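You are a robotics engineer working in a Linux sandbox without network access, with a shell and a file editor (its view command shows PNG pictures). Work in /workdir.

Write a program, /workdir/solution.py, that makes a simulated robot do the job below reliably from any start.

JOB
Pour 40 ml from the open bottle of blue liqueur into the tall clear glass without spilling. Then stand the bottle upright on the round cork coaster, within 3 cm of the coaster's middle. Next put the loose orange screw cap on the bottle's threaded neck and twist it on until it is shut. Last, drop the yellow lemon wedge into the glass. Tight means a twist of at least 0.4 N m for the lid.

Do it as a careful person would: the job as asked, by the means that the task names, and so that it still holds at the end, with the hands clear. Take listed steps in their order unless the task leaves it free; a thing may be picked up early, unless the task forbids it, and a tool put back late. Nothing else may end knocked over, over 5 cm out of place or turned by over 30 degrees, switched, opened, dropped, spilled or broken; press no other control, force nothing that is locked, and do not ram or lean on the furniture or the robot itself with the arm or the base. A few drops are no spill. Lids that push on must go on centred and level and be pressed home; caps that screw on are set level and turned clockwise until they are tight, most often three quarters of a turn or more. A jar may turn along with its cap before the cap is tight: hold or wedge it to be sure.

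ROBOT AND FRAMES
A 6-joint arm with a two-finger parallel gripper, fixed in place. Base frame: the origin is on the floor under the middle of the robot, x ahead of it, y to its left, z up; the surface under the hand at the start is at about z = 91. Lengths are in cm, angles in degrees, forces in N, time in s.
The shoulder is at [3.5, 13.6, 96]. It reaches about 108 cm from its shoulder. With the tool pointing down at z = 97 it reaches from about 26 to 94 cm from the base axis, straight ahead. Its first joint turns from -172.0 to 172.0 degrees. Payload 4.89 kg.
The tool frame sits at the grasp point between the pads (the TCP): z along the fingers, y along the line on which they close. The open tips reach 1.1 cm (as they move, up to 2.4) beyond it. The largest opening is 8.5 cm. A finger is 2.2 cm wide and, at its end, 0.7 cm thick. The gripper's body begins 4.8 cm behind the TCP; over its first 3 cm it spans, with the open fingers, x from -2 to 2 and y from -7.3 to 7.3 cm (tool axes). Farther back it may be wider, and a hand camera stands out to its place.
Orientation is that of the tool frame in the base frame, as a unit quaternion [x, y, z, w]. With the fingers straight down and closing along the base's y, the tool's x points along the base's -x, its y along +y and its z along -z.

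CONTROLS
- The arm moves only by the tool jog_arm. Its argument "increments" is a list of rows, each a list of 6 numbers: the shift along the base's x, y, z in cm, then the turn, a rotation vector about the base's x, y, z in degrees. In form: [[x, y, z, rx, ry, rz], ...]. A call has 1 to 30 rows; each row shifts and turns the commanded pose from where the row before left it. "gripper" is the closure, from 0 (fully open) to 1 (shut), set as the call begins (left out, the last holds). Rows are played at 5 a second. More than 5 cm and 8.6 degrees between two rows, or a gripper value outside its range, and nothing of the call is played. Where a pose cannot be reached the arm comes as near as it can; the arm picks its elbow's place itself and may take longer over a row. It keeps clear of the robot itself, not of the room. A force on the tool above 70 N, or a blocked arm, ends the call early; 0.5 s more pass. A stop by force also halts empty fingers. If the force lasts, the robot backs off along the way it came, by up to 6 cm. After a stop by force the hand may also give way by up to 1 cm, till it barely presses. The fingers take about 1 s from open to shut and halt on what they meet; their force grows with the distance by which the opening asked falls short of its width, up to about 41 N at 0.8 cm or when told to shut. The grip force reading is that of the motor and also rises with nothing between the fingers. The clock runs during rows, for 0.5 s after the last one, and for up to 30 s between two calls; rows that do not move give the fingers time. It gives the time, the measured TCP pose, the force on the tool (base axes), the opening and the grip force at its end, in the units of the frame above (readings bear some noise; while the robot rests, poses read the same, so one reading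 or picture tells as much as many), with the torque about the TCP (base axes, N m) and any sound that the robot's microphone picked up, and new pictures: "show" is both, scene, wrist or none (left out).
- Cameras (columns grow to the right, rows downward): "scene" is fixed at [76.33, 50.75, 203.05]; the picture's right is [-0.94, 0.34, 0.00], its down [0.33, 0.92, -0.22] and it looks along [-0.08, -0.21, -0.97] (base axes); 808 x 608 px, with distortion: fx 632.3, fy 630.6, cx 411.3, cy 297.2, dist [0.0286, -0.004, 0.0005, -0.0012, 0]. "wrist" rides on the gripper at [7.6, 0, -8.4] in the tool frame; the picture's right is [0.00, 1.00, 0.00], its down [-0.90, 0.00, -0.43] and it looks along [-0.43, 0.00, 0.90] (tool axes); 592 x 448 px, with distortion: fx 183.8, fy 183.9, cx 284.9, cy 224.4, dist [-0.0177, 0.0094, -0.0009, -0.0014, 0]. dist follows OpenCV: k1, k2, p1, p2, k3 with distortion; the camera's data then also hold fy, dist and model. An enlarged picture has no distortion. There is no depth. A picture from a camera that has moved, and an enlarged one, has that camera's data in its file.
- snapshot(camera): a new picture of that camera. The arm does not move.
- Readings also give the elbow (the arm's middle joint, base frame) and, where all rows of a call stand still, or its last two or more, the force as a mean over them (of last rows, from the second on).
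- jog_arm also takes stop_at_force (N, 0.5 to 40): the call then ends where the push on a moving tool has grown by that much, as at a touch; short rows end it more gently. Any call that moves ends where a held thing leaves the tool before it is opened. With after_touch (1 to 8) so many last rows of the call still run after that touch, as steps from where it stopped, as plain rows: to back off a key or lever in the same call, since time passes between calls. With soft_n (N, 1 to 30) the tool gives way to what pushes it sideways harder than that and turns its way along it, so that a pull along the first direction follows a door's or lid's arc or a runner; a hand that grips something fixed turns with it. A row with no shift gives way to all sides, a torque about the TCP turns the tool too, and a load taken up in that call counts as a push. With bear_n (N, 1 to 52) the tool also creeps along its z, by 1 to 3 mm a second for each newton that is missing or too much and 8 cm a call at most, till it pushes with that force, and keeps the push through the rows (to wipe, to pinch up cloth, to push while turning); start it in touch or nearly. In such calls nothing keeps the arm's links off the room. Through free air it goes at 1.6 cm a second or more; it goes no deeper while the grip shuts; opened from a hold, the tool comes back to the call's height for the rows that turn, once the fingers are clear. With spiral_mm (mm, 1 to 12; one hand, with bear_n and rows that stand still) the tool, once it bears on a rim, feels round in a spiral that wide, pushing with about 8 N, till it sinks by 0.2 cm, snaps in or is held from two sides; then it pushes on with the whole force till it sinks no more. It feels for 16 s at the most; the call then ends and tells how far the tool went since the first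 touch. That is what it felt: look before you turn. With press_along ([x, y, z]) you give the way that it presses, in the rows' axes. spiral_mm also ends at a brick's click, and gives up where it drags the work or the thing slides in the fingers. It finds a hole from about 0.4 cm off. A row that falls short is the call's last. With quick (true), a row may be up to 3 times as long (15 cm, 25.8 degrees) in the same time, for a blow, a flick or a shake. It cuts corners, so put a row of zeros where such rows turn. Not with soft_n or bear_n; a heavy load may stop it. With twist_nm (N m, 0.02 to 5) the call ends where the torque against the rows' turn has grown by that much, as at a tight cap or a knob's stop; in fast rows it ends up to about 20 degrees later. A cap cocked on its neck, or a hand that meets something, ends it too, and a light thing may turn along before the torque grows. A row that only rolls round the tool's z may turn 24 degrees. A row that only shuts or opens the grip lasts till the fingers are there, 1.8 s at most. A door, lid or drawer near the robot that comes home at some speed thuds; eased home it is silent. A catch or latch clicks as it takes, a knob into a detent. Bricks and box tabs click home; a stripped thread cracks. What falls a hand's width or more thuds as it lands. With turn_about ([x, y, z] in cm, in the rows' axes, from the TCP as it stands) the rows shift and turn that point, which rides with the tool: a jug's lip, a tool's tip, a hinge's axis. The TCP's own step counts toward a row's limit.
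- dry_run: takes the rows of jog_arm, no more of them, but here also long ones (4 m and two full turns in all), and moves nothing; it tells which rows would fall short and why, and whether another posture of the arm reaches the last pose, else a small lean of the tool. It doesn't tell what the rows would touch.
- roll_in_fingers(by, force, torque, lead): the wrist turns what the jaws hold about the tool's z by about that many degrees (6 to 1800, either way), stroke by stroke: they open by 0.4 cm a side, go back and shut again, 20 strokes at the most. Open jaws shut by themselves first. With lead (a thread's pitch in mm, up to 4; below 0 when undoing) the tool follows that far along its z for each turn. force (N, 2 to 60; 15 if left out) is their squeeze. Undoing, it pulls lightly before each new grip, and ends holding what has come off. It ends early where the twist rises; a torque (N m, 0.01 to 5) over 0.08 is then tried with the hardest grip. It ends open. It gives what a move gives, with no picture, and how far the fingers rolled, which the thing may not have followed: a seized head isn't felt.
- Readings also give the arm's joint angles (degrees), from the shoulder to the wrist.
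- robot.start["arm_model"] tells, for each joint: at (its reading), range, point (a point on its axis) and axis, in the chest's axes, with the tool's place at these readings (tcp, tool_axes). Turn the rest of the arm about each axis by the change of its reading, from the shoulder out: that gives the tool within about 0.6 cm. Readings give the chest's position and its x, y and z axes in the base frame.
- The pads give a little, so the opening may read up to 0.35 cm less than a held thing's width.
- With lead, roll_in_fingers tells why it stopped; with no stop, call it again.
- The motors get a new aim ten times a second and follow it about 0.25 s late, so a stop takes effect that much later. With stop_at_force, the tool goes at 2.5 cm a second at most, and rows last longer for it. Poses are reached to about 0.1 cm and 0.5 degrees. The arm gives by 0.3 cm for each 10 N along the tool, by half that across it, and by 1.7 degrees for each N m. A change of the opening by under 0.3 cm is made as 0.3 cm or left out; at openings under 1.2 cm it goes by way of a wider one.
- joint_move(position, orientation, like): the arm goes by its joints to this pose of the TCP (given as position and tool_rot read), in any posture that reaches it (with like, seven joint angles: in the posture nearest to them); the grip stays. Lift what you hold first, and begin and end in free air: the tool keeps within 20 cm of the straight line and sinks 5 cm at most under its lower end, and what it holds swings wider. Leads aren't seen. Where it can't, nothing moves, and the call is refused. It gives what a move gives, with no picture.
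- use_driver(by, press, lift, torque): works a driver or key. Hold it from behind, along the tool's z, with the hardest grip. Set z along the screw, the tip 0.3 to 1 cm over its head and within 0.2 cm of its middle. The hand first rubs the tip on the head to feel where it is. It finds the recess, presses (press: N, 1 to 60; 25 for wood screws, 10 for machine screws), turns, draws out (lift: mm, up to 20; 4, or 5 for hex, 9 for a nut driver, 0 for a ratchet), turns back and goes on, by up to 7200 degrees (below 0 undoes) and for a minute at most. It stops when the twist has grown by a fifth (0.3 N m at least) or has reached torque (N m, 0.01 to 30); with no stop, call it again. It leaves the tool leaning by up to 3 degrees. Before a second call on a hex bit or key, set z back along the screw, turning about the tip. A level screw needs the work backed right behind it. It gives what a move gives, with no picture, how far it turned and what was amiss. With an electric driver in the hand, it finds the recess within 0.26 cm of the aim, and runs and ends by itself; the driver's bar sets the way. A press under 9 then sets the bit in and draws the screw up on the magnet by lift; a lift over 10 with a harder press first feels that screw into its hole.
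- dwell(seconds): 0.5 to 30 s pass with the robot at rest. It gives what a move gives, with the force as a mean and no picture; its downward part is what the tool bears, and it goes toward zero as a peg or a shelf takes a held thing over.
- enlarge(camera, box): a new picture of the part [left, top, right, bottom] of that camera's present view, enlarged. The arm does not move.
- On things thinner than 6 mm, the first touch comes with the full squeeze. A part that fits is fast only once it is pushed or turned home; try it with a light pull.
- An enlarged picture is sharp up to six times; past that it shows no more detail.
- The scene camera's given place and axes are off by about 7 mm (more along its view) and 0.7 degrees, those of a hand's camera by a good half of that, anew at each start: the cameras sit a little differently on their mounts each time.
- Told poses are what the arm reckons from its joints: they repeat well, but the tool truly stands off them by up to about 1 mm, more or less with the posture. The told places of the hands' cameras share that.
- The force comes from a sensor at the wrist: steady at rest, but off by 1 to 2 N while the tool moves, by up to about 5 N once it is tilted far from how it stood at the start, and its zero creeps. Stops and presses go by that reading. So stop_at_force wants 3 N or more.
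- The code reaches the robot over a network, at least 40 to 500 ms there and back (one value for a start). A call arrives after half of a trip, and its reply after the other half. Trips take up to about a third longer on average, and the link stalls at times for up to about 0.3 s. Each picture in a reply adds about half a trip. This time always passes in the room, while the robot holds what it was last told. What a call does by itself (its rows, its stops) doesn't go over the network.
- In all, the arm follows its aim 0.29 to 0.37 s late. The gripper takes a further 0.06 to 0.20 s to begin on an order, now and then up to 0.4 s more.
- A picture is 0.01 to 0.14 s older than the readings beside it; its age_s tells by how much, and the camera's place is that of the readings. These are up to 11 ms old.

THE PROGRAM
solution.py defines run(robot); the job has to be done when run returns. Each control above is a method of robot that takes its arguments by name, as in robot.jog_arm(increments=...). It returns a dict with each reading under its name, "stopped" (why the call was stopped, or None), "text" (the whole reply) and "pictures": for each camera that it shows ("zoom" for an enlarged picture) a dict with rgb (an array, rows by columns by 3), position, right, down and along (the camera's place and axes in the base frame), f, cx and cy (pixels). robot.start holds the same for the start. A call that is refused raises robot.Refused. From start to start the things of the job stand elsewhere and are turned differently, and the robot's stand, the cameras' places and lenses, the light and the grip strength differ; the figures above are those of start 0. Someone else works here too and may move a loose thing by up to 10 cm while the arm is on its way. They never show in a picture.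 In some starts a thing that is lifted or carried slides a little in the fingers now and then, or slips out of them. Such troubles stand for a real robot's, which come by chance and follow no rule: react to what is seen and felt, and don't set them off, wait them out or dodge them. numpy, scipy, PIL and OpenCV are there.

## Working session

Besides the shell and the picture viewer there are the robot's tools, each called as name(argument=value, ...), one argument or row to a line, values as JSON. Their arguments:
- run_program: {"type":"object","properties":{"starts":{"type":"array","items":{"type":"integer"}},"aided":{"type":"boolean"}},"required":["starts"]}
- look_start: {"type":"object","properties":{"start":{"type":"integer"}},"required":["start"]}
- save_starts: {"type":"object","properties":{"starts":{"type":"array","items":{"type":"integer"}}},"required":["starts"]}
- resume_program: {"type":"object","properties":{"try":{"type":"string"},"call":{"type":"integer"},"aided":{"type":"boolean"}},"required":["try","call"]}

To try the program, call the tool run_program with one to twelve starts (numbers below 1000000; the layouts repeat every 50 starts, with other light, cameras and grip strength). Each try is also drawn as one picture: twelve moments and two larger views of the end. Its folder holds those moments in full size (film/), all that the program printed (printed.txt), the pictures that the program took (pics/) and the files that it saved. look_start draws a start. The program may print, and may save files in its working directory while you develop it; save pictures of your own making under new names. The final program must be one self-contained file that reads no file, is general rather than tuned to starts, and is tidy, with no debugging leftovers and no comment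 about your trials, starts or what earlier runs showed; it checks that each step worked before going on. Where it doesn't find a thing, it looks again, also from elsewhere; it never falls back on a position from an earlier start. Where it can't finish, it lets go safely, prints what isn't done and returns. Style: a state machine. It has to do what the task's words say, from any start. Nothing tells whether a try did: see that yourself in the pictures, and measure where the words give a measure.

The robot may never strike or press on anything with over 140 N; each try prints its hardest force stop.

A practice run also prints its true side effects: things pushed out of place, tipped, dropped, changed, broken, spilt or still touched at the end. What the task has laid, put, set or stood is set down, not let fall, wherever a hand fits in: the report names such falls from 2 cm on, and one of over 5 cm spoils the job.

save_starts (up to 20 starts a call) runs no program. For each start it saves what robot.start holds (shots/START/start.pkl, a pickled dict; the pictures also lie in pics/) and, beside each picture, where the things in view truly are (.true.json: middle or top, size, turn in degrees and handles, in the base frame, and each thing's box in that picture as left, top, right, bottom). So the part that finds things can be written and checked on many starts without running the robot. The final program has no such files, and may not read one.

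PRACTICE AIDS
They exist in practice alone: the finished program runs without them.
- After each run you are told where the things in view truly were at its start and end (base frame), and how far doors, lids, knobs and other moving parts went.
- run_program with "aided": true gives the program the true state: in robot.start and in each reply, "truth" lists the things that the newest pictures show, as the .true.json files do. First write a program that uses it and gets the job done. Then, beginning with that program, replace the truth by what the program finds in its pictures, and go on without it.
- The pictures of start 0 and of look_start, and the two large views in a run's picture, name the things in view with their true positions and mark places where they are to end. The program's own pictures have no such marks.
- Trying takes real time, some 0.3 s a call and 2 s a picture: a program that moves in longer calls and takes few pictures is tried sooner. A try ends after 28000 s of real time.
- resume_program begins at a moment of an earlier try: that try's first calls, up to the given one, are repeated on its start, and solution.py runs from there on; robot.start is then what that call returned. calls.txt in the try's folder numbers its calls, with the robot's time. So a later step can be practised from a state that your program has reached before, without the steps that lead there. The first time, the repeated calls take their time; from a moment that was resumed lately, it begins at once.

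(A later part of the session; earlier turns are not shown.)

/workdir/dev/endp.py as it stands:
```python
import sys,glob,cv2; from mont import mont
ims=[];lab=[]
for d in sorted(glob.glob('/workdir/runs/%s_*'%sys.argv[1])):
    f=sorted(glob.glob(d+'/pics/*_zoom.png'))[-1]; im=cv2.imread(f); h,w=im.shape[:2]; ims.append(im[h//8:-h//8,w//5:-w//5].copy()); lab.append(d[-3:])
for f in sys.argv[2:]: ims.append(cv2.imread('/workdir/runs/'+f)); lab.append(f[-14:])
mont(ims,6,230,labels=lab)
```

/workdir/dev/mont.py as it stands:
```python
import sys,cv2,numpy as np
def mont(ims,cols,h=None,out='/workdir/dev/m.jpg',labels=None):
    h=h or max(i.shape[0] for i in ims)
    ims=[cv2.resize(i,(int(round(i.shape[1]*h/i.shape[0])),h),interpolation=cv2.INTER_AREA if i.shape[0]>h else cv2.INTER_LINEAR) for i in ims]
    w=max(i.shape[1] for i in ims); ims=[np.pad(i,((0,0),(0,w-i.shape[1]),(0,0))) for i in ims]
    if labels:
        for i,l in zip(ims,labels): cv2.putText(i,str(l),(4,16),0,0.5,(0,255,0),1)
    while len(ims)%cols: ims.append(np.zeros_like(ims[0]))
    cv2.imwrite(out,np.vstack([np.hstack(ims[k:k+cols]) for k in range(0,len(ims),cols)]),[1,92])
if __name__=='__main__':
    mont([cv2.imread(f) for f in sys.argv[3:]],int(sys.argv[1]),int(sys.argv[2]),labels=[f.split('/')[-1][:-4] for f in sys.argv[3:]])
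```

run_program(
  starts=[321,322,323,324,325,326,327,328,329,330,331,332],
)

```text
start 321: the program ran to its end; ended at 258 s after 125 calls; force stops 0; side effects: none; picture: runs/090_start321/film.png
truly, at the start (base frame, cm): blue curacao bottle middle [36.2, 68.9, 105.9], turned 44.0 degrees; tall glass middle [87.6, 36.7, 98.5], turned 30.0 degrees; coaster middle [59.4, 41.3, 91.3], turned -130.0 degrees; lemon wedge middle [88.8, -3.0, 91.9], turned -16.0 degrees
truly, at the end (base frame, cm): blue curacao bottle middle [59.2, 41.2, 106.5], turned -7.0 degrees; tall glass middle [87.6, 36.7, 98.5], turned 30.0 degrees; coaster middle [59.3, 41.3, 91.3], turned -132.0 degrees; lemon wedge middle [87.4, 35.7, 93.3], turned 59.0 degrees; lid middle [59.3, 41.2, 120.5], turned 74.0 degrees
truly, parts that move: top bar sink unit drawer slides from 0 (shut) to 475 (open) mm: 0 at the start, 0 to 0 on the way, 0 at the end; second bar sink unit drawer slides from 0 (shut) to 475 (open) mm: 0 at the start, 0 to 0 on the way, 0 at the end
The glass holds 38.8 ml.
The cap is tight at 0.63 N m.
All done.

start 322: the program ran to its end; ended at 499 s after 217 calls; force stops 0; side effects: none; picture: runs/090_start322/film.png
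truly, at the start (base frame, cm): blue curacao bottle middle [43.3, 32.7, 105.9], turned 64.0 degrees; tall glass middle [97.6, 37.7, 98.5], turned 128.0 degrees; coaster middle [81.9, 28.9, 91.3], turned -173.0 degrees; lemon wedge middle [96.9, 23.4, 91.9], turned 151.0 degrees
truly, at the end (base frame, cm): blue curacao bottle middle [78.1, 27.8, 106.5], turned 78.0 degrees; tall glass middle [97.6, 37.7, 98.5], turned 128.0 degrees; coaster middle [77.9, 27.5, 91.3], turned -179.0 degrees; lid middle [78.1, 27.8, 120.5], turned -49.0 degrees
truly, parts that move: top bar sink unit drawer slides from 0 (shut) to 475 (open) mm: 0 at the start, 0 to 0 on the way, 0 at the end; second bar sink unit drawer slides from 0 (shut) to 475 (open) mm: 0 at the start, 0 to 0 on the way, 0 at the end
The glass holds 39.1 ml.
The cap is tight at 0.59 N m.
drop_lemon: the arm was held up
take_lemon: the lemon is not in the fingers
drop_lemon: the lemon is not in the fingers
All done.

start 323: the program ran to its end; ended at 299 s after 131 calls; force stops 0; side effects: none; picture: runs/090_start323/film.png
truly, at the start (base frame, cm): blue curacao bottle middle [46.0, 45.3, 105.9], turned 92.0 degrees; tall glass middle [71.0, 38.2, 98.5], turned -163.0 degrees; coaster middle [48.9, 19.2, 91.3], turned 127.0 degrees; lemon wedge middle [96.3, 8.1, 91.9], turned -18.0 degrees
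truly, at the end (base frame, cm): blue curacao bottle middle [48.8, 19.0, 106.5], turned 123.0 degrees; tall glass middle [71.0, 38.2, 98.5], turned -163.0 degrees; coaster middle [48.9, 19.2, 91.3], turned 124.0 degrees; lemon wedge middle [71.8, 37.6, 93.3], turned 129.0 degrees; lid middle [48.8, 19.0, 120.5], turned -61.0 degrees
truly, parts that move: top bar sink unit drawer slides from 0 (shut) to 475 (open) mm: 0 at the start, 0 to 0 on the way, 0 at the end; second bar sink unit drawer slides from 0 (shut) to 475 (open) mm: 0 at the start, 0 to 0 on the way, 0 at the end
The glass holds 39.5 ml.
The cap is tight at 0.71 N m.
All done.

start 324: the program ran to its end; ended at 313 s after 156 calls; force stops 0; side effects: none; picture: runs/090_start324/film.png
truly, at the start (base frame, cm): blue curacao bottle middle [77.6, 64.1, 105.9], turned -155.0 degrees; tall glass middle [84.1, 51.7, 98.5], turned 144.0 degrees; coaster middle [50.3, 53.2, 91.3], turned -122.0 degrees; lemon wedge middle [87.7, 32.3, 91.9], turned -1.0 degrees
truly, at the end (base frame, cm): blue curacao bottle middle [55.1, 44.8, 106.5], turned -176.0 degrees; tall glass middle [84.1, 51.7, 98.5], turned 144.0 degrees; coaster middle [54.5, 44.3, 91.3], turned -128.0 degrees; lid middle [55.1, 44.8, 120.5], turned 94.0 degrees
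truly, parts that move: top bar sink unit drawer slides from 0 (shut) to 475 (open) mm: 0 at the start, 0 to 0 on the way, 0 at the end; second bar sink unit drawer slides from 0 (shut) to 475 (open) mm: 0 at the start, 0 to 0 on the way, 0 at the end
The glass holds 39.9 ml.
The cap is tight at 0.52 N m.
take_lemon: the arm was held up
All done.

start 325: the program ran to its end; ended at 300 s after 146 calls; force stops 0; side effects: none; picture: runs/090_start325/film.png
truly, at the start (base frame, cm): blue curacao bottle middle [50.7, 46.3, 105.9], turned 134.0 degrees; tall glass middle [89.4, 8.6, 98.5], turned -27.0 degrees; coaster middle [43.4, 25.3, 91.3], turned 53.0 degrees; lemon wedge middle [84.7, -22.1, 91.9], turned 141.0 degrees
truly, at the end (base frame, cm): blue curacao bottle middle [42.9, 25.4, 106.5], turned 178.0 degrees; tall glass middle [89.4, 8.6, 98.5], turned -27.0 degrees; coaster middle [43.4, 25.3, 91.3], turned 50.0 degrees; lid middle [42.9, 25.4, 120.5], turned 64.0 degrees; lime wedge middle [93.3, -0.2, 91.9], turned -135.0 degrees
truly, parts that move: top bar sink unit drawer slides from 0 (shut) to 475 (open) mm: 0 at the start, 0 to 0 on the way, 0 at the end; second bar sink unit drawer slides from 0 (shut) to 475 (open) mm: 0 at the start, 0 to 0 on the way, 0 at the end
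The glass holds 38.6 ml.
The cap is tight at 0.55 N m.
All done.

start 326: the program ran to its end; ended at 351 s after 155 calls; force stops 0; side effects: none; picture: runs/090_start326/film.png
truly, at the start (base frame, cm): blue curacao bottle middle [61.5, 63.4, 105.9], turned -68.0 degrees; tall glass middle [83.1, 46.3, 98.5], turned -69.0 degrees; coaster middle [54.4, 20.9, 91.3], turned -32.0 degrees; lemon wedge middle [85.6, -6.0, 91.9], turned -68.0 degrees
truly, at the end (base frame, cm): blue curacao bottle middle [54.3, 21.0, 106.5], turned -142.0 degrees; tall glass middle [83.1, 46.3, 98.5], turned -69.0 degrees; coaster middle [54.4, 21.0, 91.3], turned -34.0 degrees; lid middle [54.3, 21.0, 120.5], turned 5.0 degrees
truly, parts that move: top bar sink unit drawer slides from 0 (shut) to 475 (open) mm: 0 at the start, 0 to 0 on the way, 0 at the end; second bar sink unit drawer slides from 0 (shut) to 475 (open) mm: 0 at the start, 0 to 0 on the way, 0 at the end
The bottle has slid in the fingers: taking it afresh.
The glass holds 39.9 ml.
The cap is tight at 0.61 N m.
All done.

start 327: the program ran to its end; ended at 318 s after 138 calls; force stops 0; side effects: none; picture: runs/090_start327/film.png
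truly, at the start (base frame, cm): blue curacao bottle middle [72.9, 35.2, 105.9], turned -135.0 degrees; tall glass middle [100.1, 13.9, 98.5], turned 32.0 degrees; coaster middle [59.6, 40.5, 91.3], turned -41.0 degrees; lemon wedge middle [79.2, 2.4, 91.9], turned 136.0 degrees
truly, at the end (base frame, cm): blue curacao bottle middle [59.4, 40.3, 106.5], turned -163.0 degrees; tall glass middle [100.1, 13.9, 98.5], turned 32.0 degrees; coaster middle [59.6, 40.5, 91.3], turned -45.0 degrees
truly, parts that move: top bar sink unit drawer slides from 0 (shut) to 475 (open) mm: 0 at the start, 0 to 0 on the way, 0 at the end; second bar sink unit drawer slides from 0 (shut) to 475 (open) mm: 0 at the start, 0 to 0 on the way, 0 at the end
The glass holds 40.8 ml.
The cap is tight at 0.57 N m.
All done.

start 328: the program ran to its end; ended at 340 s after 143 calls; force stops 0; side effects: none; picture: runs/090_start328/film.png
truly, at the start (base frame, cm): blue curacao bottle middle [46.6, 52.3, 105.9], turned 117.0 degrees; tall glass middle [91.2, 52.9, 98.5], turned 90.0 degrees; coaster middle [74.5, 41.9, 91.3], turned 33.0 degrees; lemon wedge middle [95.2, 4.7, 91.9], turned -139.0 degrees
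truly, at the end (base frame, cm): blue curacao bottle middle [70.8, 40.0, 106.5], turned 83.0 degrees; tall glass middle [91.2, 52.9, 98.5], turned 90.0 degrees; coaster middle [70.8, 39.8, 91.3], turned 30.0 degrees; lemon wedge middle [90.7, 51.9, 93.4], turned -140.0 degrees; lid middle [70.8, 40.0, 120.5], turned -45.0 degrees
truly, parts that move: top bar sink unit drawer slides from 0 (shut) to 475 (open) mm: 0 at the start, 0 to 0 on the way, 0 at the end; second bar sink unit drawer slides from 0 (shut) to 475 (open) mm: 0 at the start, 0 to 0 on the way, 0 at the end
The glass holds 40.8 ml.
The cap is tight at 0.51 N m.
All done.

start 329: the program ran to its end; ended at 319 s after 149 calls; force stops 0; side effects: none; picture: runs/090_start329/film.png
truly, at the start (base frame, cm): blue curacao bottle middle [42.1, 44.1, 105.9], turned 118.0 degrees; tall glass middle [94.6, 32.0, 98.5], turned -122.0 degrees; coaster middle [68.2, 4.5, 91.3], turned 121.0 degrees; lemon wedge middle [89.0, 19.5, 91.9], turned -74.0 degrees
truly, at the end (base frame, cm): blue curacao bottle middle [68.0, 4.3, 106.5], turned 79.0 degrees; tall glass middle [94.6, 32.0, 98.5], turned -122.0 degrees; coaster middle [68.1, 4.6, 91.3], turned 119.0 degrees; lid middle [68.0, 4.3, 120.5], turned 101.0 degrees; lime wedge middle [93.6, -0.5, 91.9], turned -135.0 degrees
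truly, parts that move: top bar sink unit drawer slides from 0 (shut) to 475 (open) mm: 0 at the start, 0 to 0 on the way, 0 at the end; second bar sink unit drawer slides from 0 (shut) to 475 (open) mm: 0 at the start, 0 to 0 on the way, 0 at the end
The glass holds 38.5 ml.
The cap is tight at 0.55 N m.
All done.

start 330: the program ran to its end; ended at 274 s after 126 calls; force stops 0; side effects: none; picture: runs/090_start330/film.png
truly, at the start (base frame, cm): blue curacao bottle middle [70.3, 53.9, 105.9], turned 128.0 degrees; tall glass middle [74.9, 23.8, 98.5], turned -165.0 degrees; coaster middle [60.6, 32.6, 91.3], turned -19.0 degrees; lemon wedge middle [85.1, 23.4, 91.9], turned -118.0 degrees
truly, at the end (base frame, cm): blue curacao bottle middle [60.3, 32.4, 106.5], turned 84.0 degrees; tall glass middle [74.9, 23.8, 98.5], turned -165.0 degrees; coaster middle [60.6, 32.6, 91.3], turned -22.0 degrees; lemon wedge middle [74.9, 22.8, 93.3], turned 103.0 degrees; lid middle [60.3, 32.4, 120.5], turned 72.0 degrees; lime wedge middle [90.6, 12.6, 91.9], turned -135.0 degrees
truly, parts that move: top bar sink unit drawer slides from 0 (shut) to 475 (open) mm: 0 at the start, 0 to 0 on the way, 0 at the end; second bar sink unit drawer slides from 0 (shut) to 475 (open) mm: 0 at the start, 0 to 0 on the way, 0 at the end
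The glass holds 41.5 ml.
The cap is tight at 0.64 N m.
All done.

start 331: the program ran to its end; ended at 330 s after 145 calls; force stops 0; side effects: none; picture: runs/090_start331/film.png
truly, at the start (base frame, cm): blue curacao bottle middle [65.5, 51.0, 105.9], turned 86.0 degrees; tall glass middle [93.3, 26.2, 98.5], turned -81.0 degrees; coaster middle [47.4, 22.7, 91.3], turned -162.0 degrees; lemon wedge middle [105.7, 19.2, 91.9], turned 59.0 degrees
truly, at the end (base frame, cm): blue curacao bottle middle [54.3, 19.3, 106.5], turned 5.0 degrees; tall glass middle [93.3, 26.2, 98.5], turned -81.0 degrees; coaster middle [54.3, 19.5, 91.3], turned -165.0 degrees; lemon wedge middle [93.2, 25.6, 93.1], turned 88.0 degrees; lime wedge middle [98.8, 13.8, 91.9], turned -135.0 degrees; lid middle [54.3, 19.3, 120.5], turned -56.0 degrees
truly, parts that move: top bar sink unit drawer slides from 0 (shut) to 475 (open) mm: 0 at the start, 0 to 0 on the way, 0 at the end; second bar sink unit drawer slides from 0 (shut) to 475 (open) mm: 0 at the start, 0 to 0 on the way, 0 at the end
The glass holds 39.8 ml.
The cap is tight at 0.58 N m.
All done.

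start 332: the program ran to its end; ended at 290 s after 119 calls; force stops 0; side effects: none; picture: runs/090_start332/film.png
truly, at the start (base frame, cm): blue curacao bottle middle [54.5, 72.1, 105.9], turned 88.0 degrees; tall glass middle [76.4, 41.4, 98.5], turned -144.0 degrees; coaster middle [53.7, 42.4, 91.3], turned 125.0 degrees; lemon wedge middle [79.5, 33.6, 91.9], turned -89.0 degrees
truly, at the end (base frame, cm): blue curacao bottle middle [53.6, 41.9, 106.5], turned 65.0 degrees; tall glass middle [76.4, 41.4, 98.5], turned -144.0 degrees; coaster middle [53.7, 42.4, 91.3], turned 122.0 degrees; lid middle [53.6, 41.9, 120.5], turned 88.0 degrees; lime wedge middle [79.2, 13.8, 91.9], turned -135.0 degrees
truly, parts that move: top bar sink unit drawer slides from 0 (shut) to 475 (open) mm: 0 at the start, 0 to 0 on the way, 0 at the end; second bar sink unit drawer slides from 0 (shut) to 475 (open) mm: 0 at the start, 0 to 0 on the way, 0 at the end
The glass holds 38.1 ml.
The cap is tight at 0.61 N m.
All done.
```

```bash
cd /workdir/dev; python endp.py 090; cd ../runs; tail -n 90 090_start322/calls.txt | paste - - - ; ls 090_start322/pics | grep png | tail -32 | tr '\n' ' '; echo; tail -n 36 090_start324/calls.txt | paste - - -; ls 090_start324/pics | grep png | tail -12 | tr '\n' ' '
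```

```text
128 297.6 s jog_arm	129 303.4 s jog_arm	130 303.7 s enlarge
131 306.1 s jog_arm	132 307.9 s jog_arm	133 309.8 s jog_arm
134 312.8 s jog_arm	135 314.1 s dwell	136 317.7 s jog_arm
137 321.3 s jog_arm	138 325.0 s jog_arm	139 328.6 s jog_arm
140 332.1 s jog_arm	141 335.8 s jog_arm	142 339.4 s jog_arm
143 342.1 s jog_arm	144 344.9 s jog_arm	145 346.9 s jog_arm
146 348.8 s jog_arm	147 351.0 s jog_arm	148 351.3 s enlarge
149 353.9 s jog_arm	150 354.2 s snapshot	151 357.4 s jog_arm
152 361.4 s jog_arm	153 361.7 s enlarge	154 363.7 s jog_arm
155 367.4 s jog_arm	156 369.6 s jog_arm	157 372.4 s jog_arm
158 377.8 s jog_arm	159 380.3 s jog_arm	160 381.6 s dwell
161 383.8 s jog_arm	162 386.8 s jog_arm	163 387.2 s enlarge
164 387.7 s enlarge	165 388.3 s enlarge	166 393.0 s jog_arm
167 393.3 s enlarge	168 397.6 s jog_arm	169 397.9 s enlarge
170 398.5 s enlarge	171 401.9 s jog_arm	172 402.3 s enlarge
173 405.7 s jog_arm	174 406.0 s enlarge	175 406.6 s enlarge
176 407.2 s enlarge	177 413.3 s jog_arm	178 413.6 s enlarge
179 414.2 s snapshot	180 416.6 s jog_arm	181 422.7 s jog_arm
182 423.1 s enlarge	183 425.0 s jog_arm	184 428.7 s jog_arm
185 431.1 s jog_arm	186 432.4 s dwell	187 434.8 s jog_arm
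188 437.4 s jog_arm	189 441.1 s jog_arm	190 441.4 s enlarge
191 442.0 s enlarge	192 442.6 s enlarge	193 445.9 s jog_arm
194 446.2 s enlarge	195 446.7 s enlarge	196 447.2 s enlarge
197 447.8 s enlarge	198 450.4 s jog_arm	199 450.7 s enlarge
200 451.2 s enlarge	201 451.7 s enlarge	202 455.9 s jog_arm
203 456.3 s enlarge	204 456.8 s snapshot	205 459.4 s jog_arm
206 465.7 s jog_arm	207 466.0 s enlarge	208 468.0 s jog_arm
209 471.7 s jog_arm	210 474.6 s jog_arm	211 477.5 s jog_arm
212 485.1 s jog_arm	213 491.7 s jog_arm	214 493.0 s dwell
215 495.2 s jog_arm	216 498.7 s jog_arm	217 499.1 s enlarge
150_zoom.png 160_zoom.png 181_zoom.png 183_scene.png 186_zoom.png 197_zoom.png 198_zoom.png 199_zoom.png 201_zoom.png 203_zoom.png 205_zoom.png 207_zoom.png 209_zoom.png 210_zoom.png 211_zoom.png 213_zoom.png 214_scene.png 217_zoom.png 226_zoom.png 227_zoom.png 228_zoom.png 230_zoom.png 231_zoom.png 232_zoom.png 233_zoom.png 235_zoom.png 236_zoom.png 237_zoom.png 239_zoom.png 240_scene.png 243_zoom.png 254_zoom.png 
121 241.9 s jog_arm	122 244.5 s jog_arm	123 246.3 s jog_arm
124 248.2 s jog_arm	125 248.3 s enlarge	126 250.6 s jog_arm
127 250.7 s snapshot	128 253.3 s jog_arm	129 257.5 s jog_arm
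130 257.6 s enlarge	131 259.3 s jog_arm	132 262.7 s jog_arm
133 264.7 s jog_arm	134 266.3 s jog_arm	135 267.4 s dwell
136 269.4 s jog_arm	137 273.1 s jog_arm	138 273.2 s enlarge
139 275.6 s jog_arm	140 275.7 s enlarge	141 275.9 s snapshot
142 278.4 s jog_arm	143 284.4 s jog_arm	144 284.5 s enlarge
145 286.1 s jog_arm	146 289.5 s jog_arm	147 291.5 s jog_arm
148 294.0 s jog_arm	149 299.5 s jog_arm	150 304.1 s jog_arm
151 306.2 s jog_arm	152 306.4 s enlarge	153 308.2 s jog_arm
154 310.0 s jog_arm	155 313.3 s jog_arm	156 313.4 s enlarge
130_zoom.png 131_zoom.png 141_zoom.png 153_zoom.png 155_scene.png 158_zoom.png 167_zoom.png 169_zoom.png 170_scene.png 173_zoom.png 182_zoom.png 187_zoom.png 
```

View /workdir/dev/m.jpg

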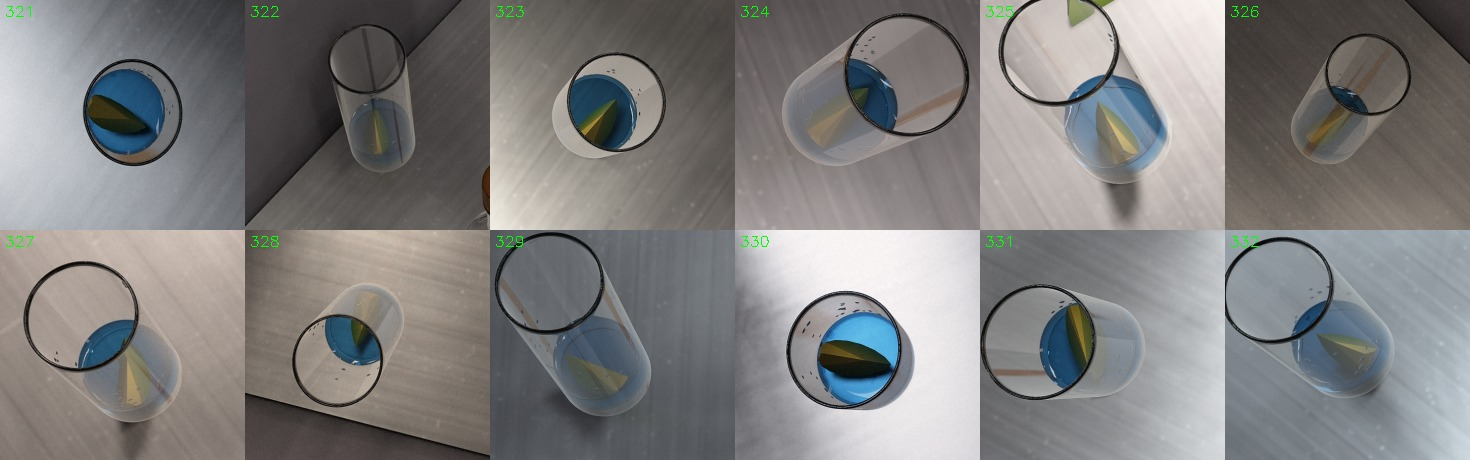

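View /workdir/runs/090_start322/film.png

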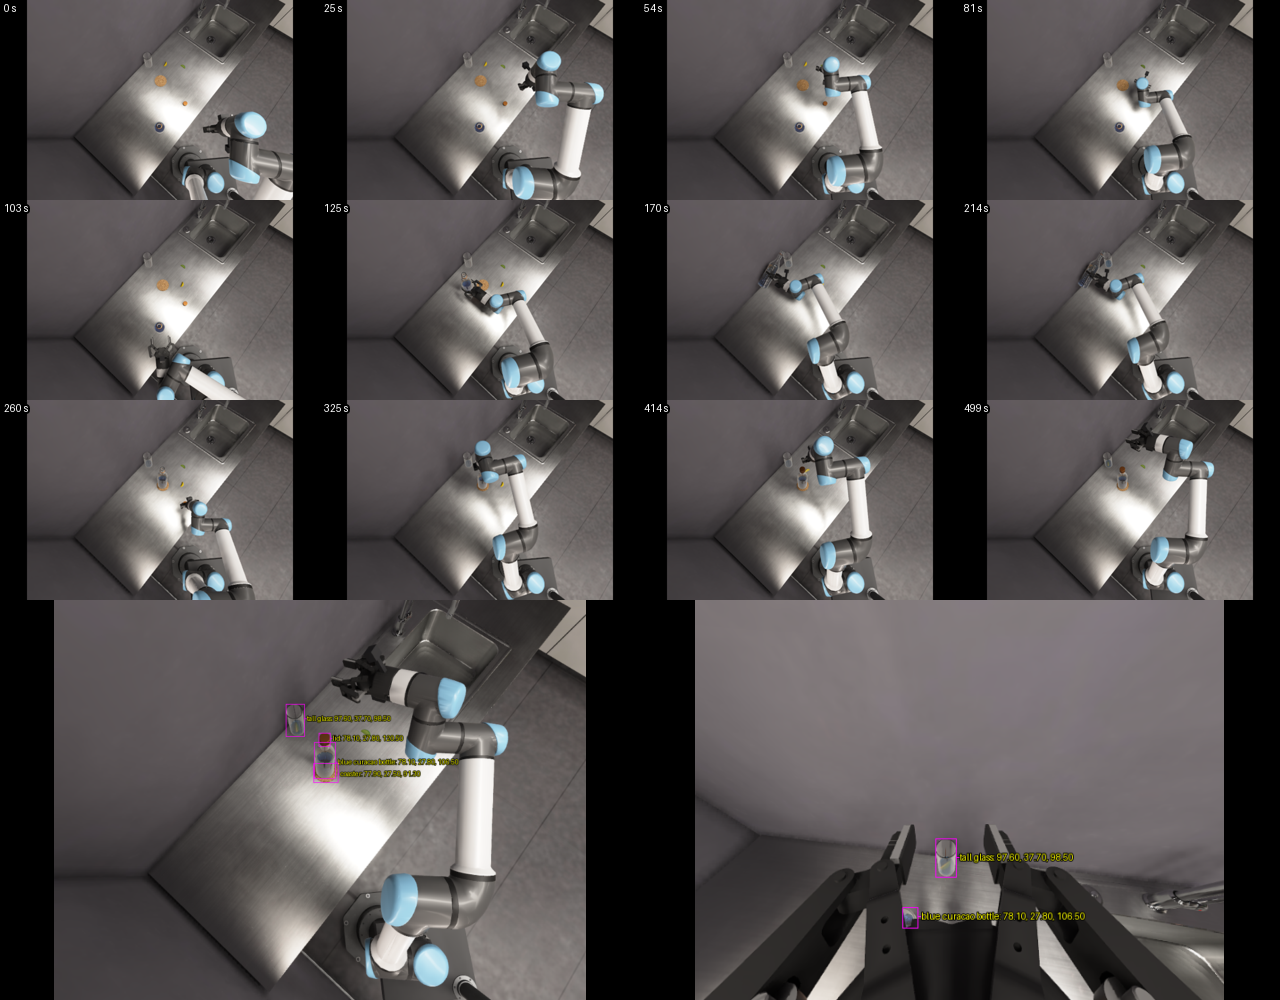

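View /workdir/runs/090_start324/film.png

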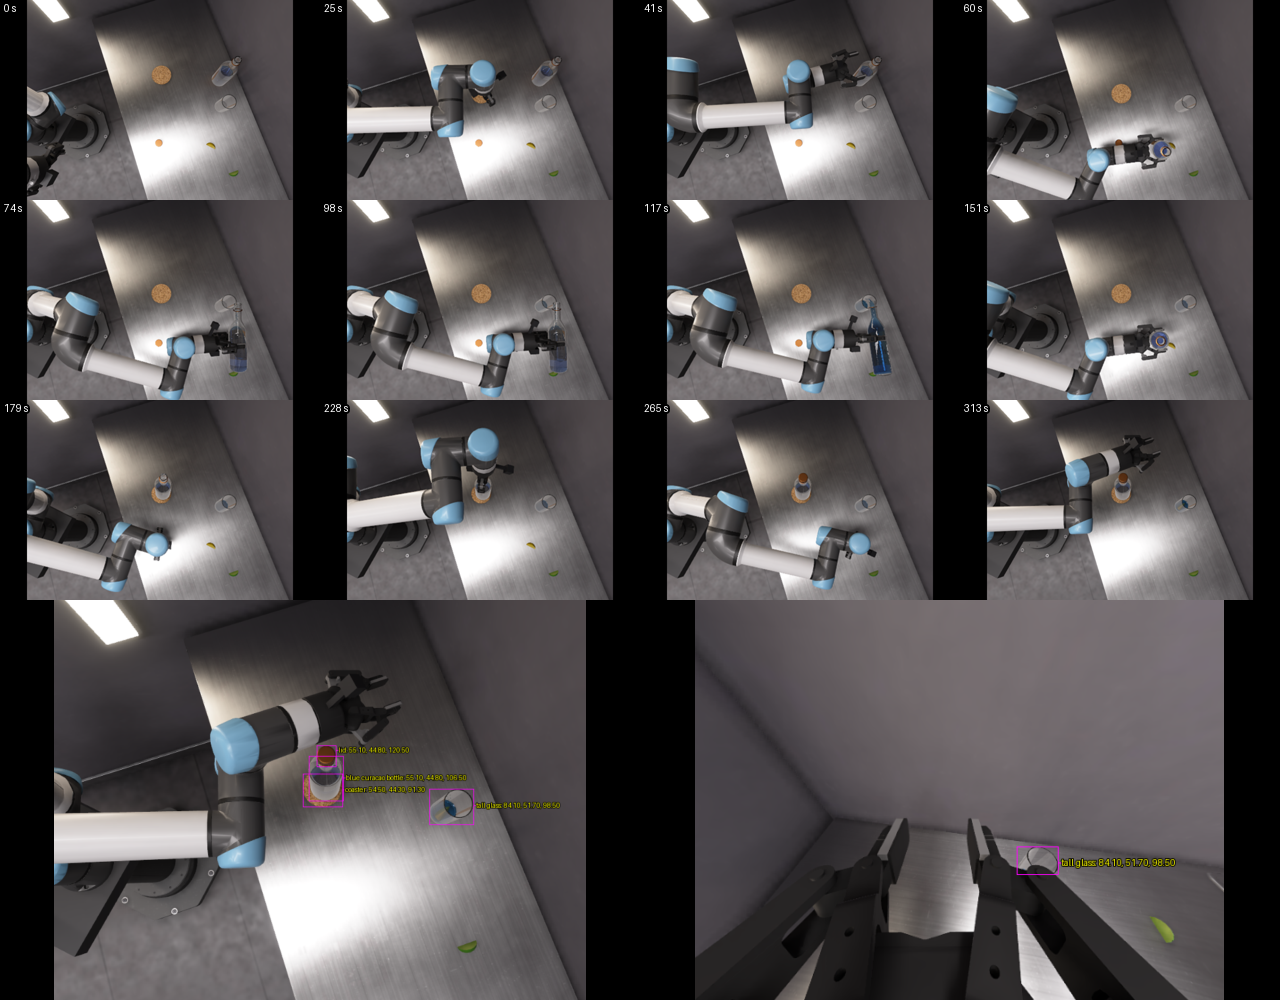

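```bash
cd /workdir/dev; python - <<'E'
import cv2,glob
from mont import mont
R='/workdir/runs/'
fs=[R+'090_start322/pics/'+f for f in '186_zoom.png 197_zoom.png 214_scene.png 217_zoom.png 240_scene.png 243_zoom.png 254_zoom.png'.split()]
fs+=[R+'090_start324/pics/'+f for f in '158_zoom.png 173_zoom.png'.split()]
z=sorted(glob.glob(R+'090_start327/pics/*_zoom.png'))
fs+=[z[-4],sorted(glob.glob(R+'090_start327/pics/*_scene.png'))[-1],sorted(glob.glob(R+'090_start327/film/*'))[-1]]
mont([cv2.imread(f) for f in fs],4,380,labels=[f.split('/')[3][-3:]+' '+f.split('/')[-1] for f in fs])
E
cmp ../solution.py ../runs/090_start332/solution.py && echo same file
```

```text
same file
```

View /workdir/dev/m.jpg

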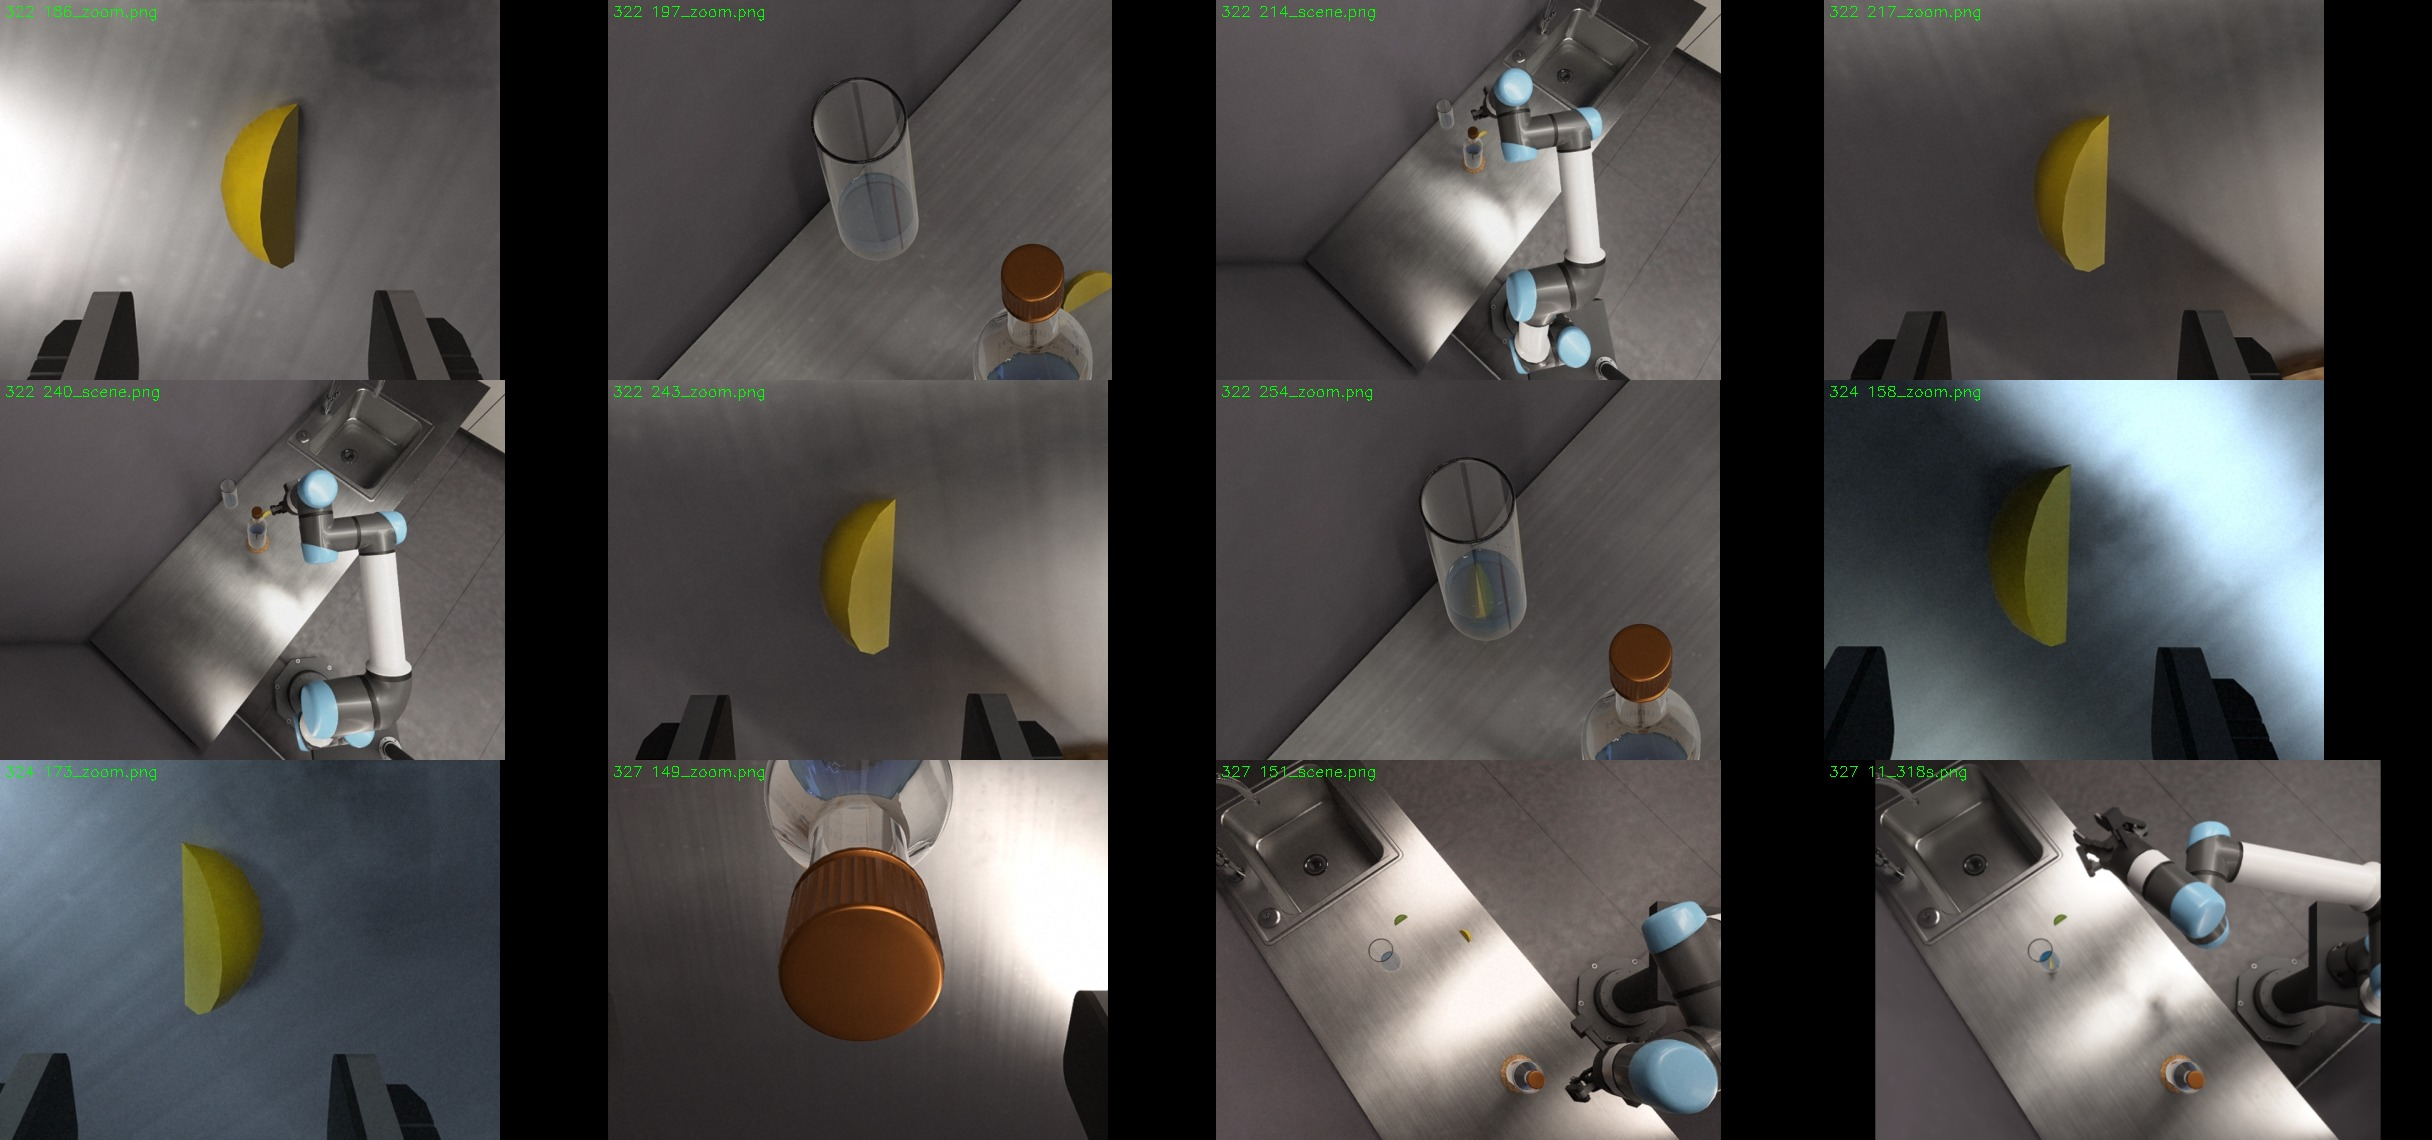

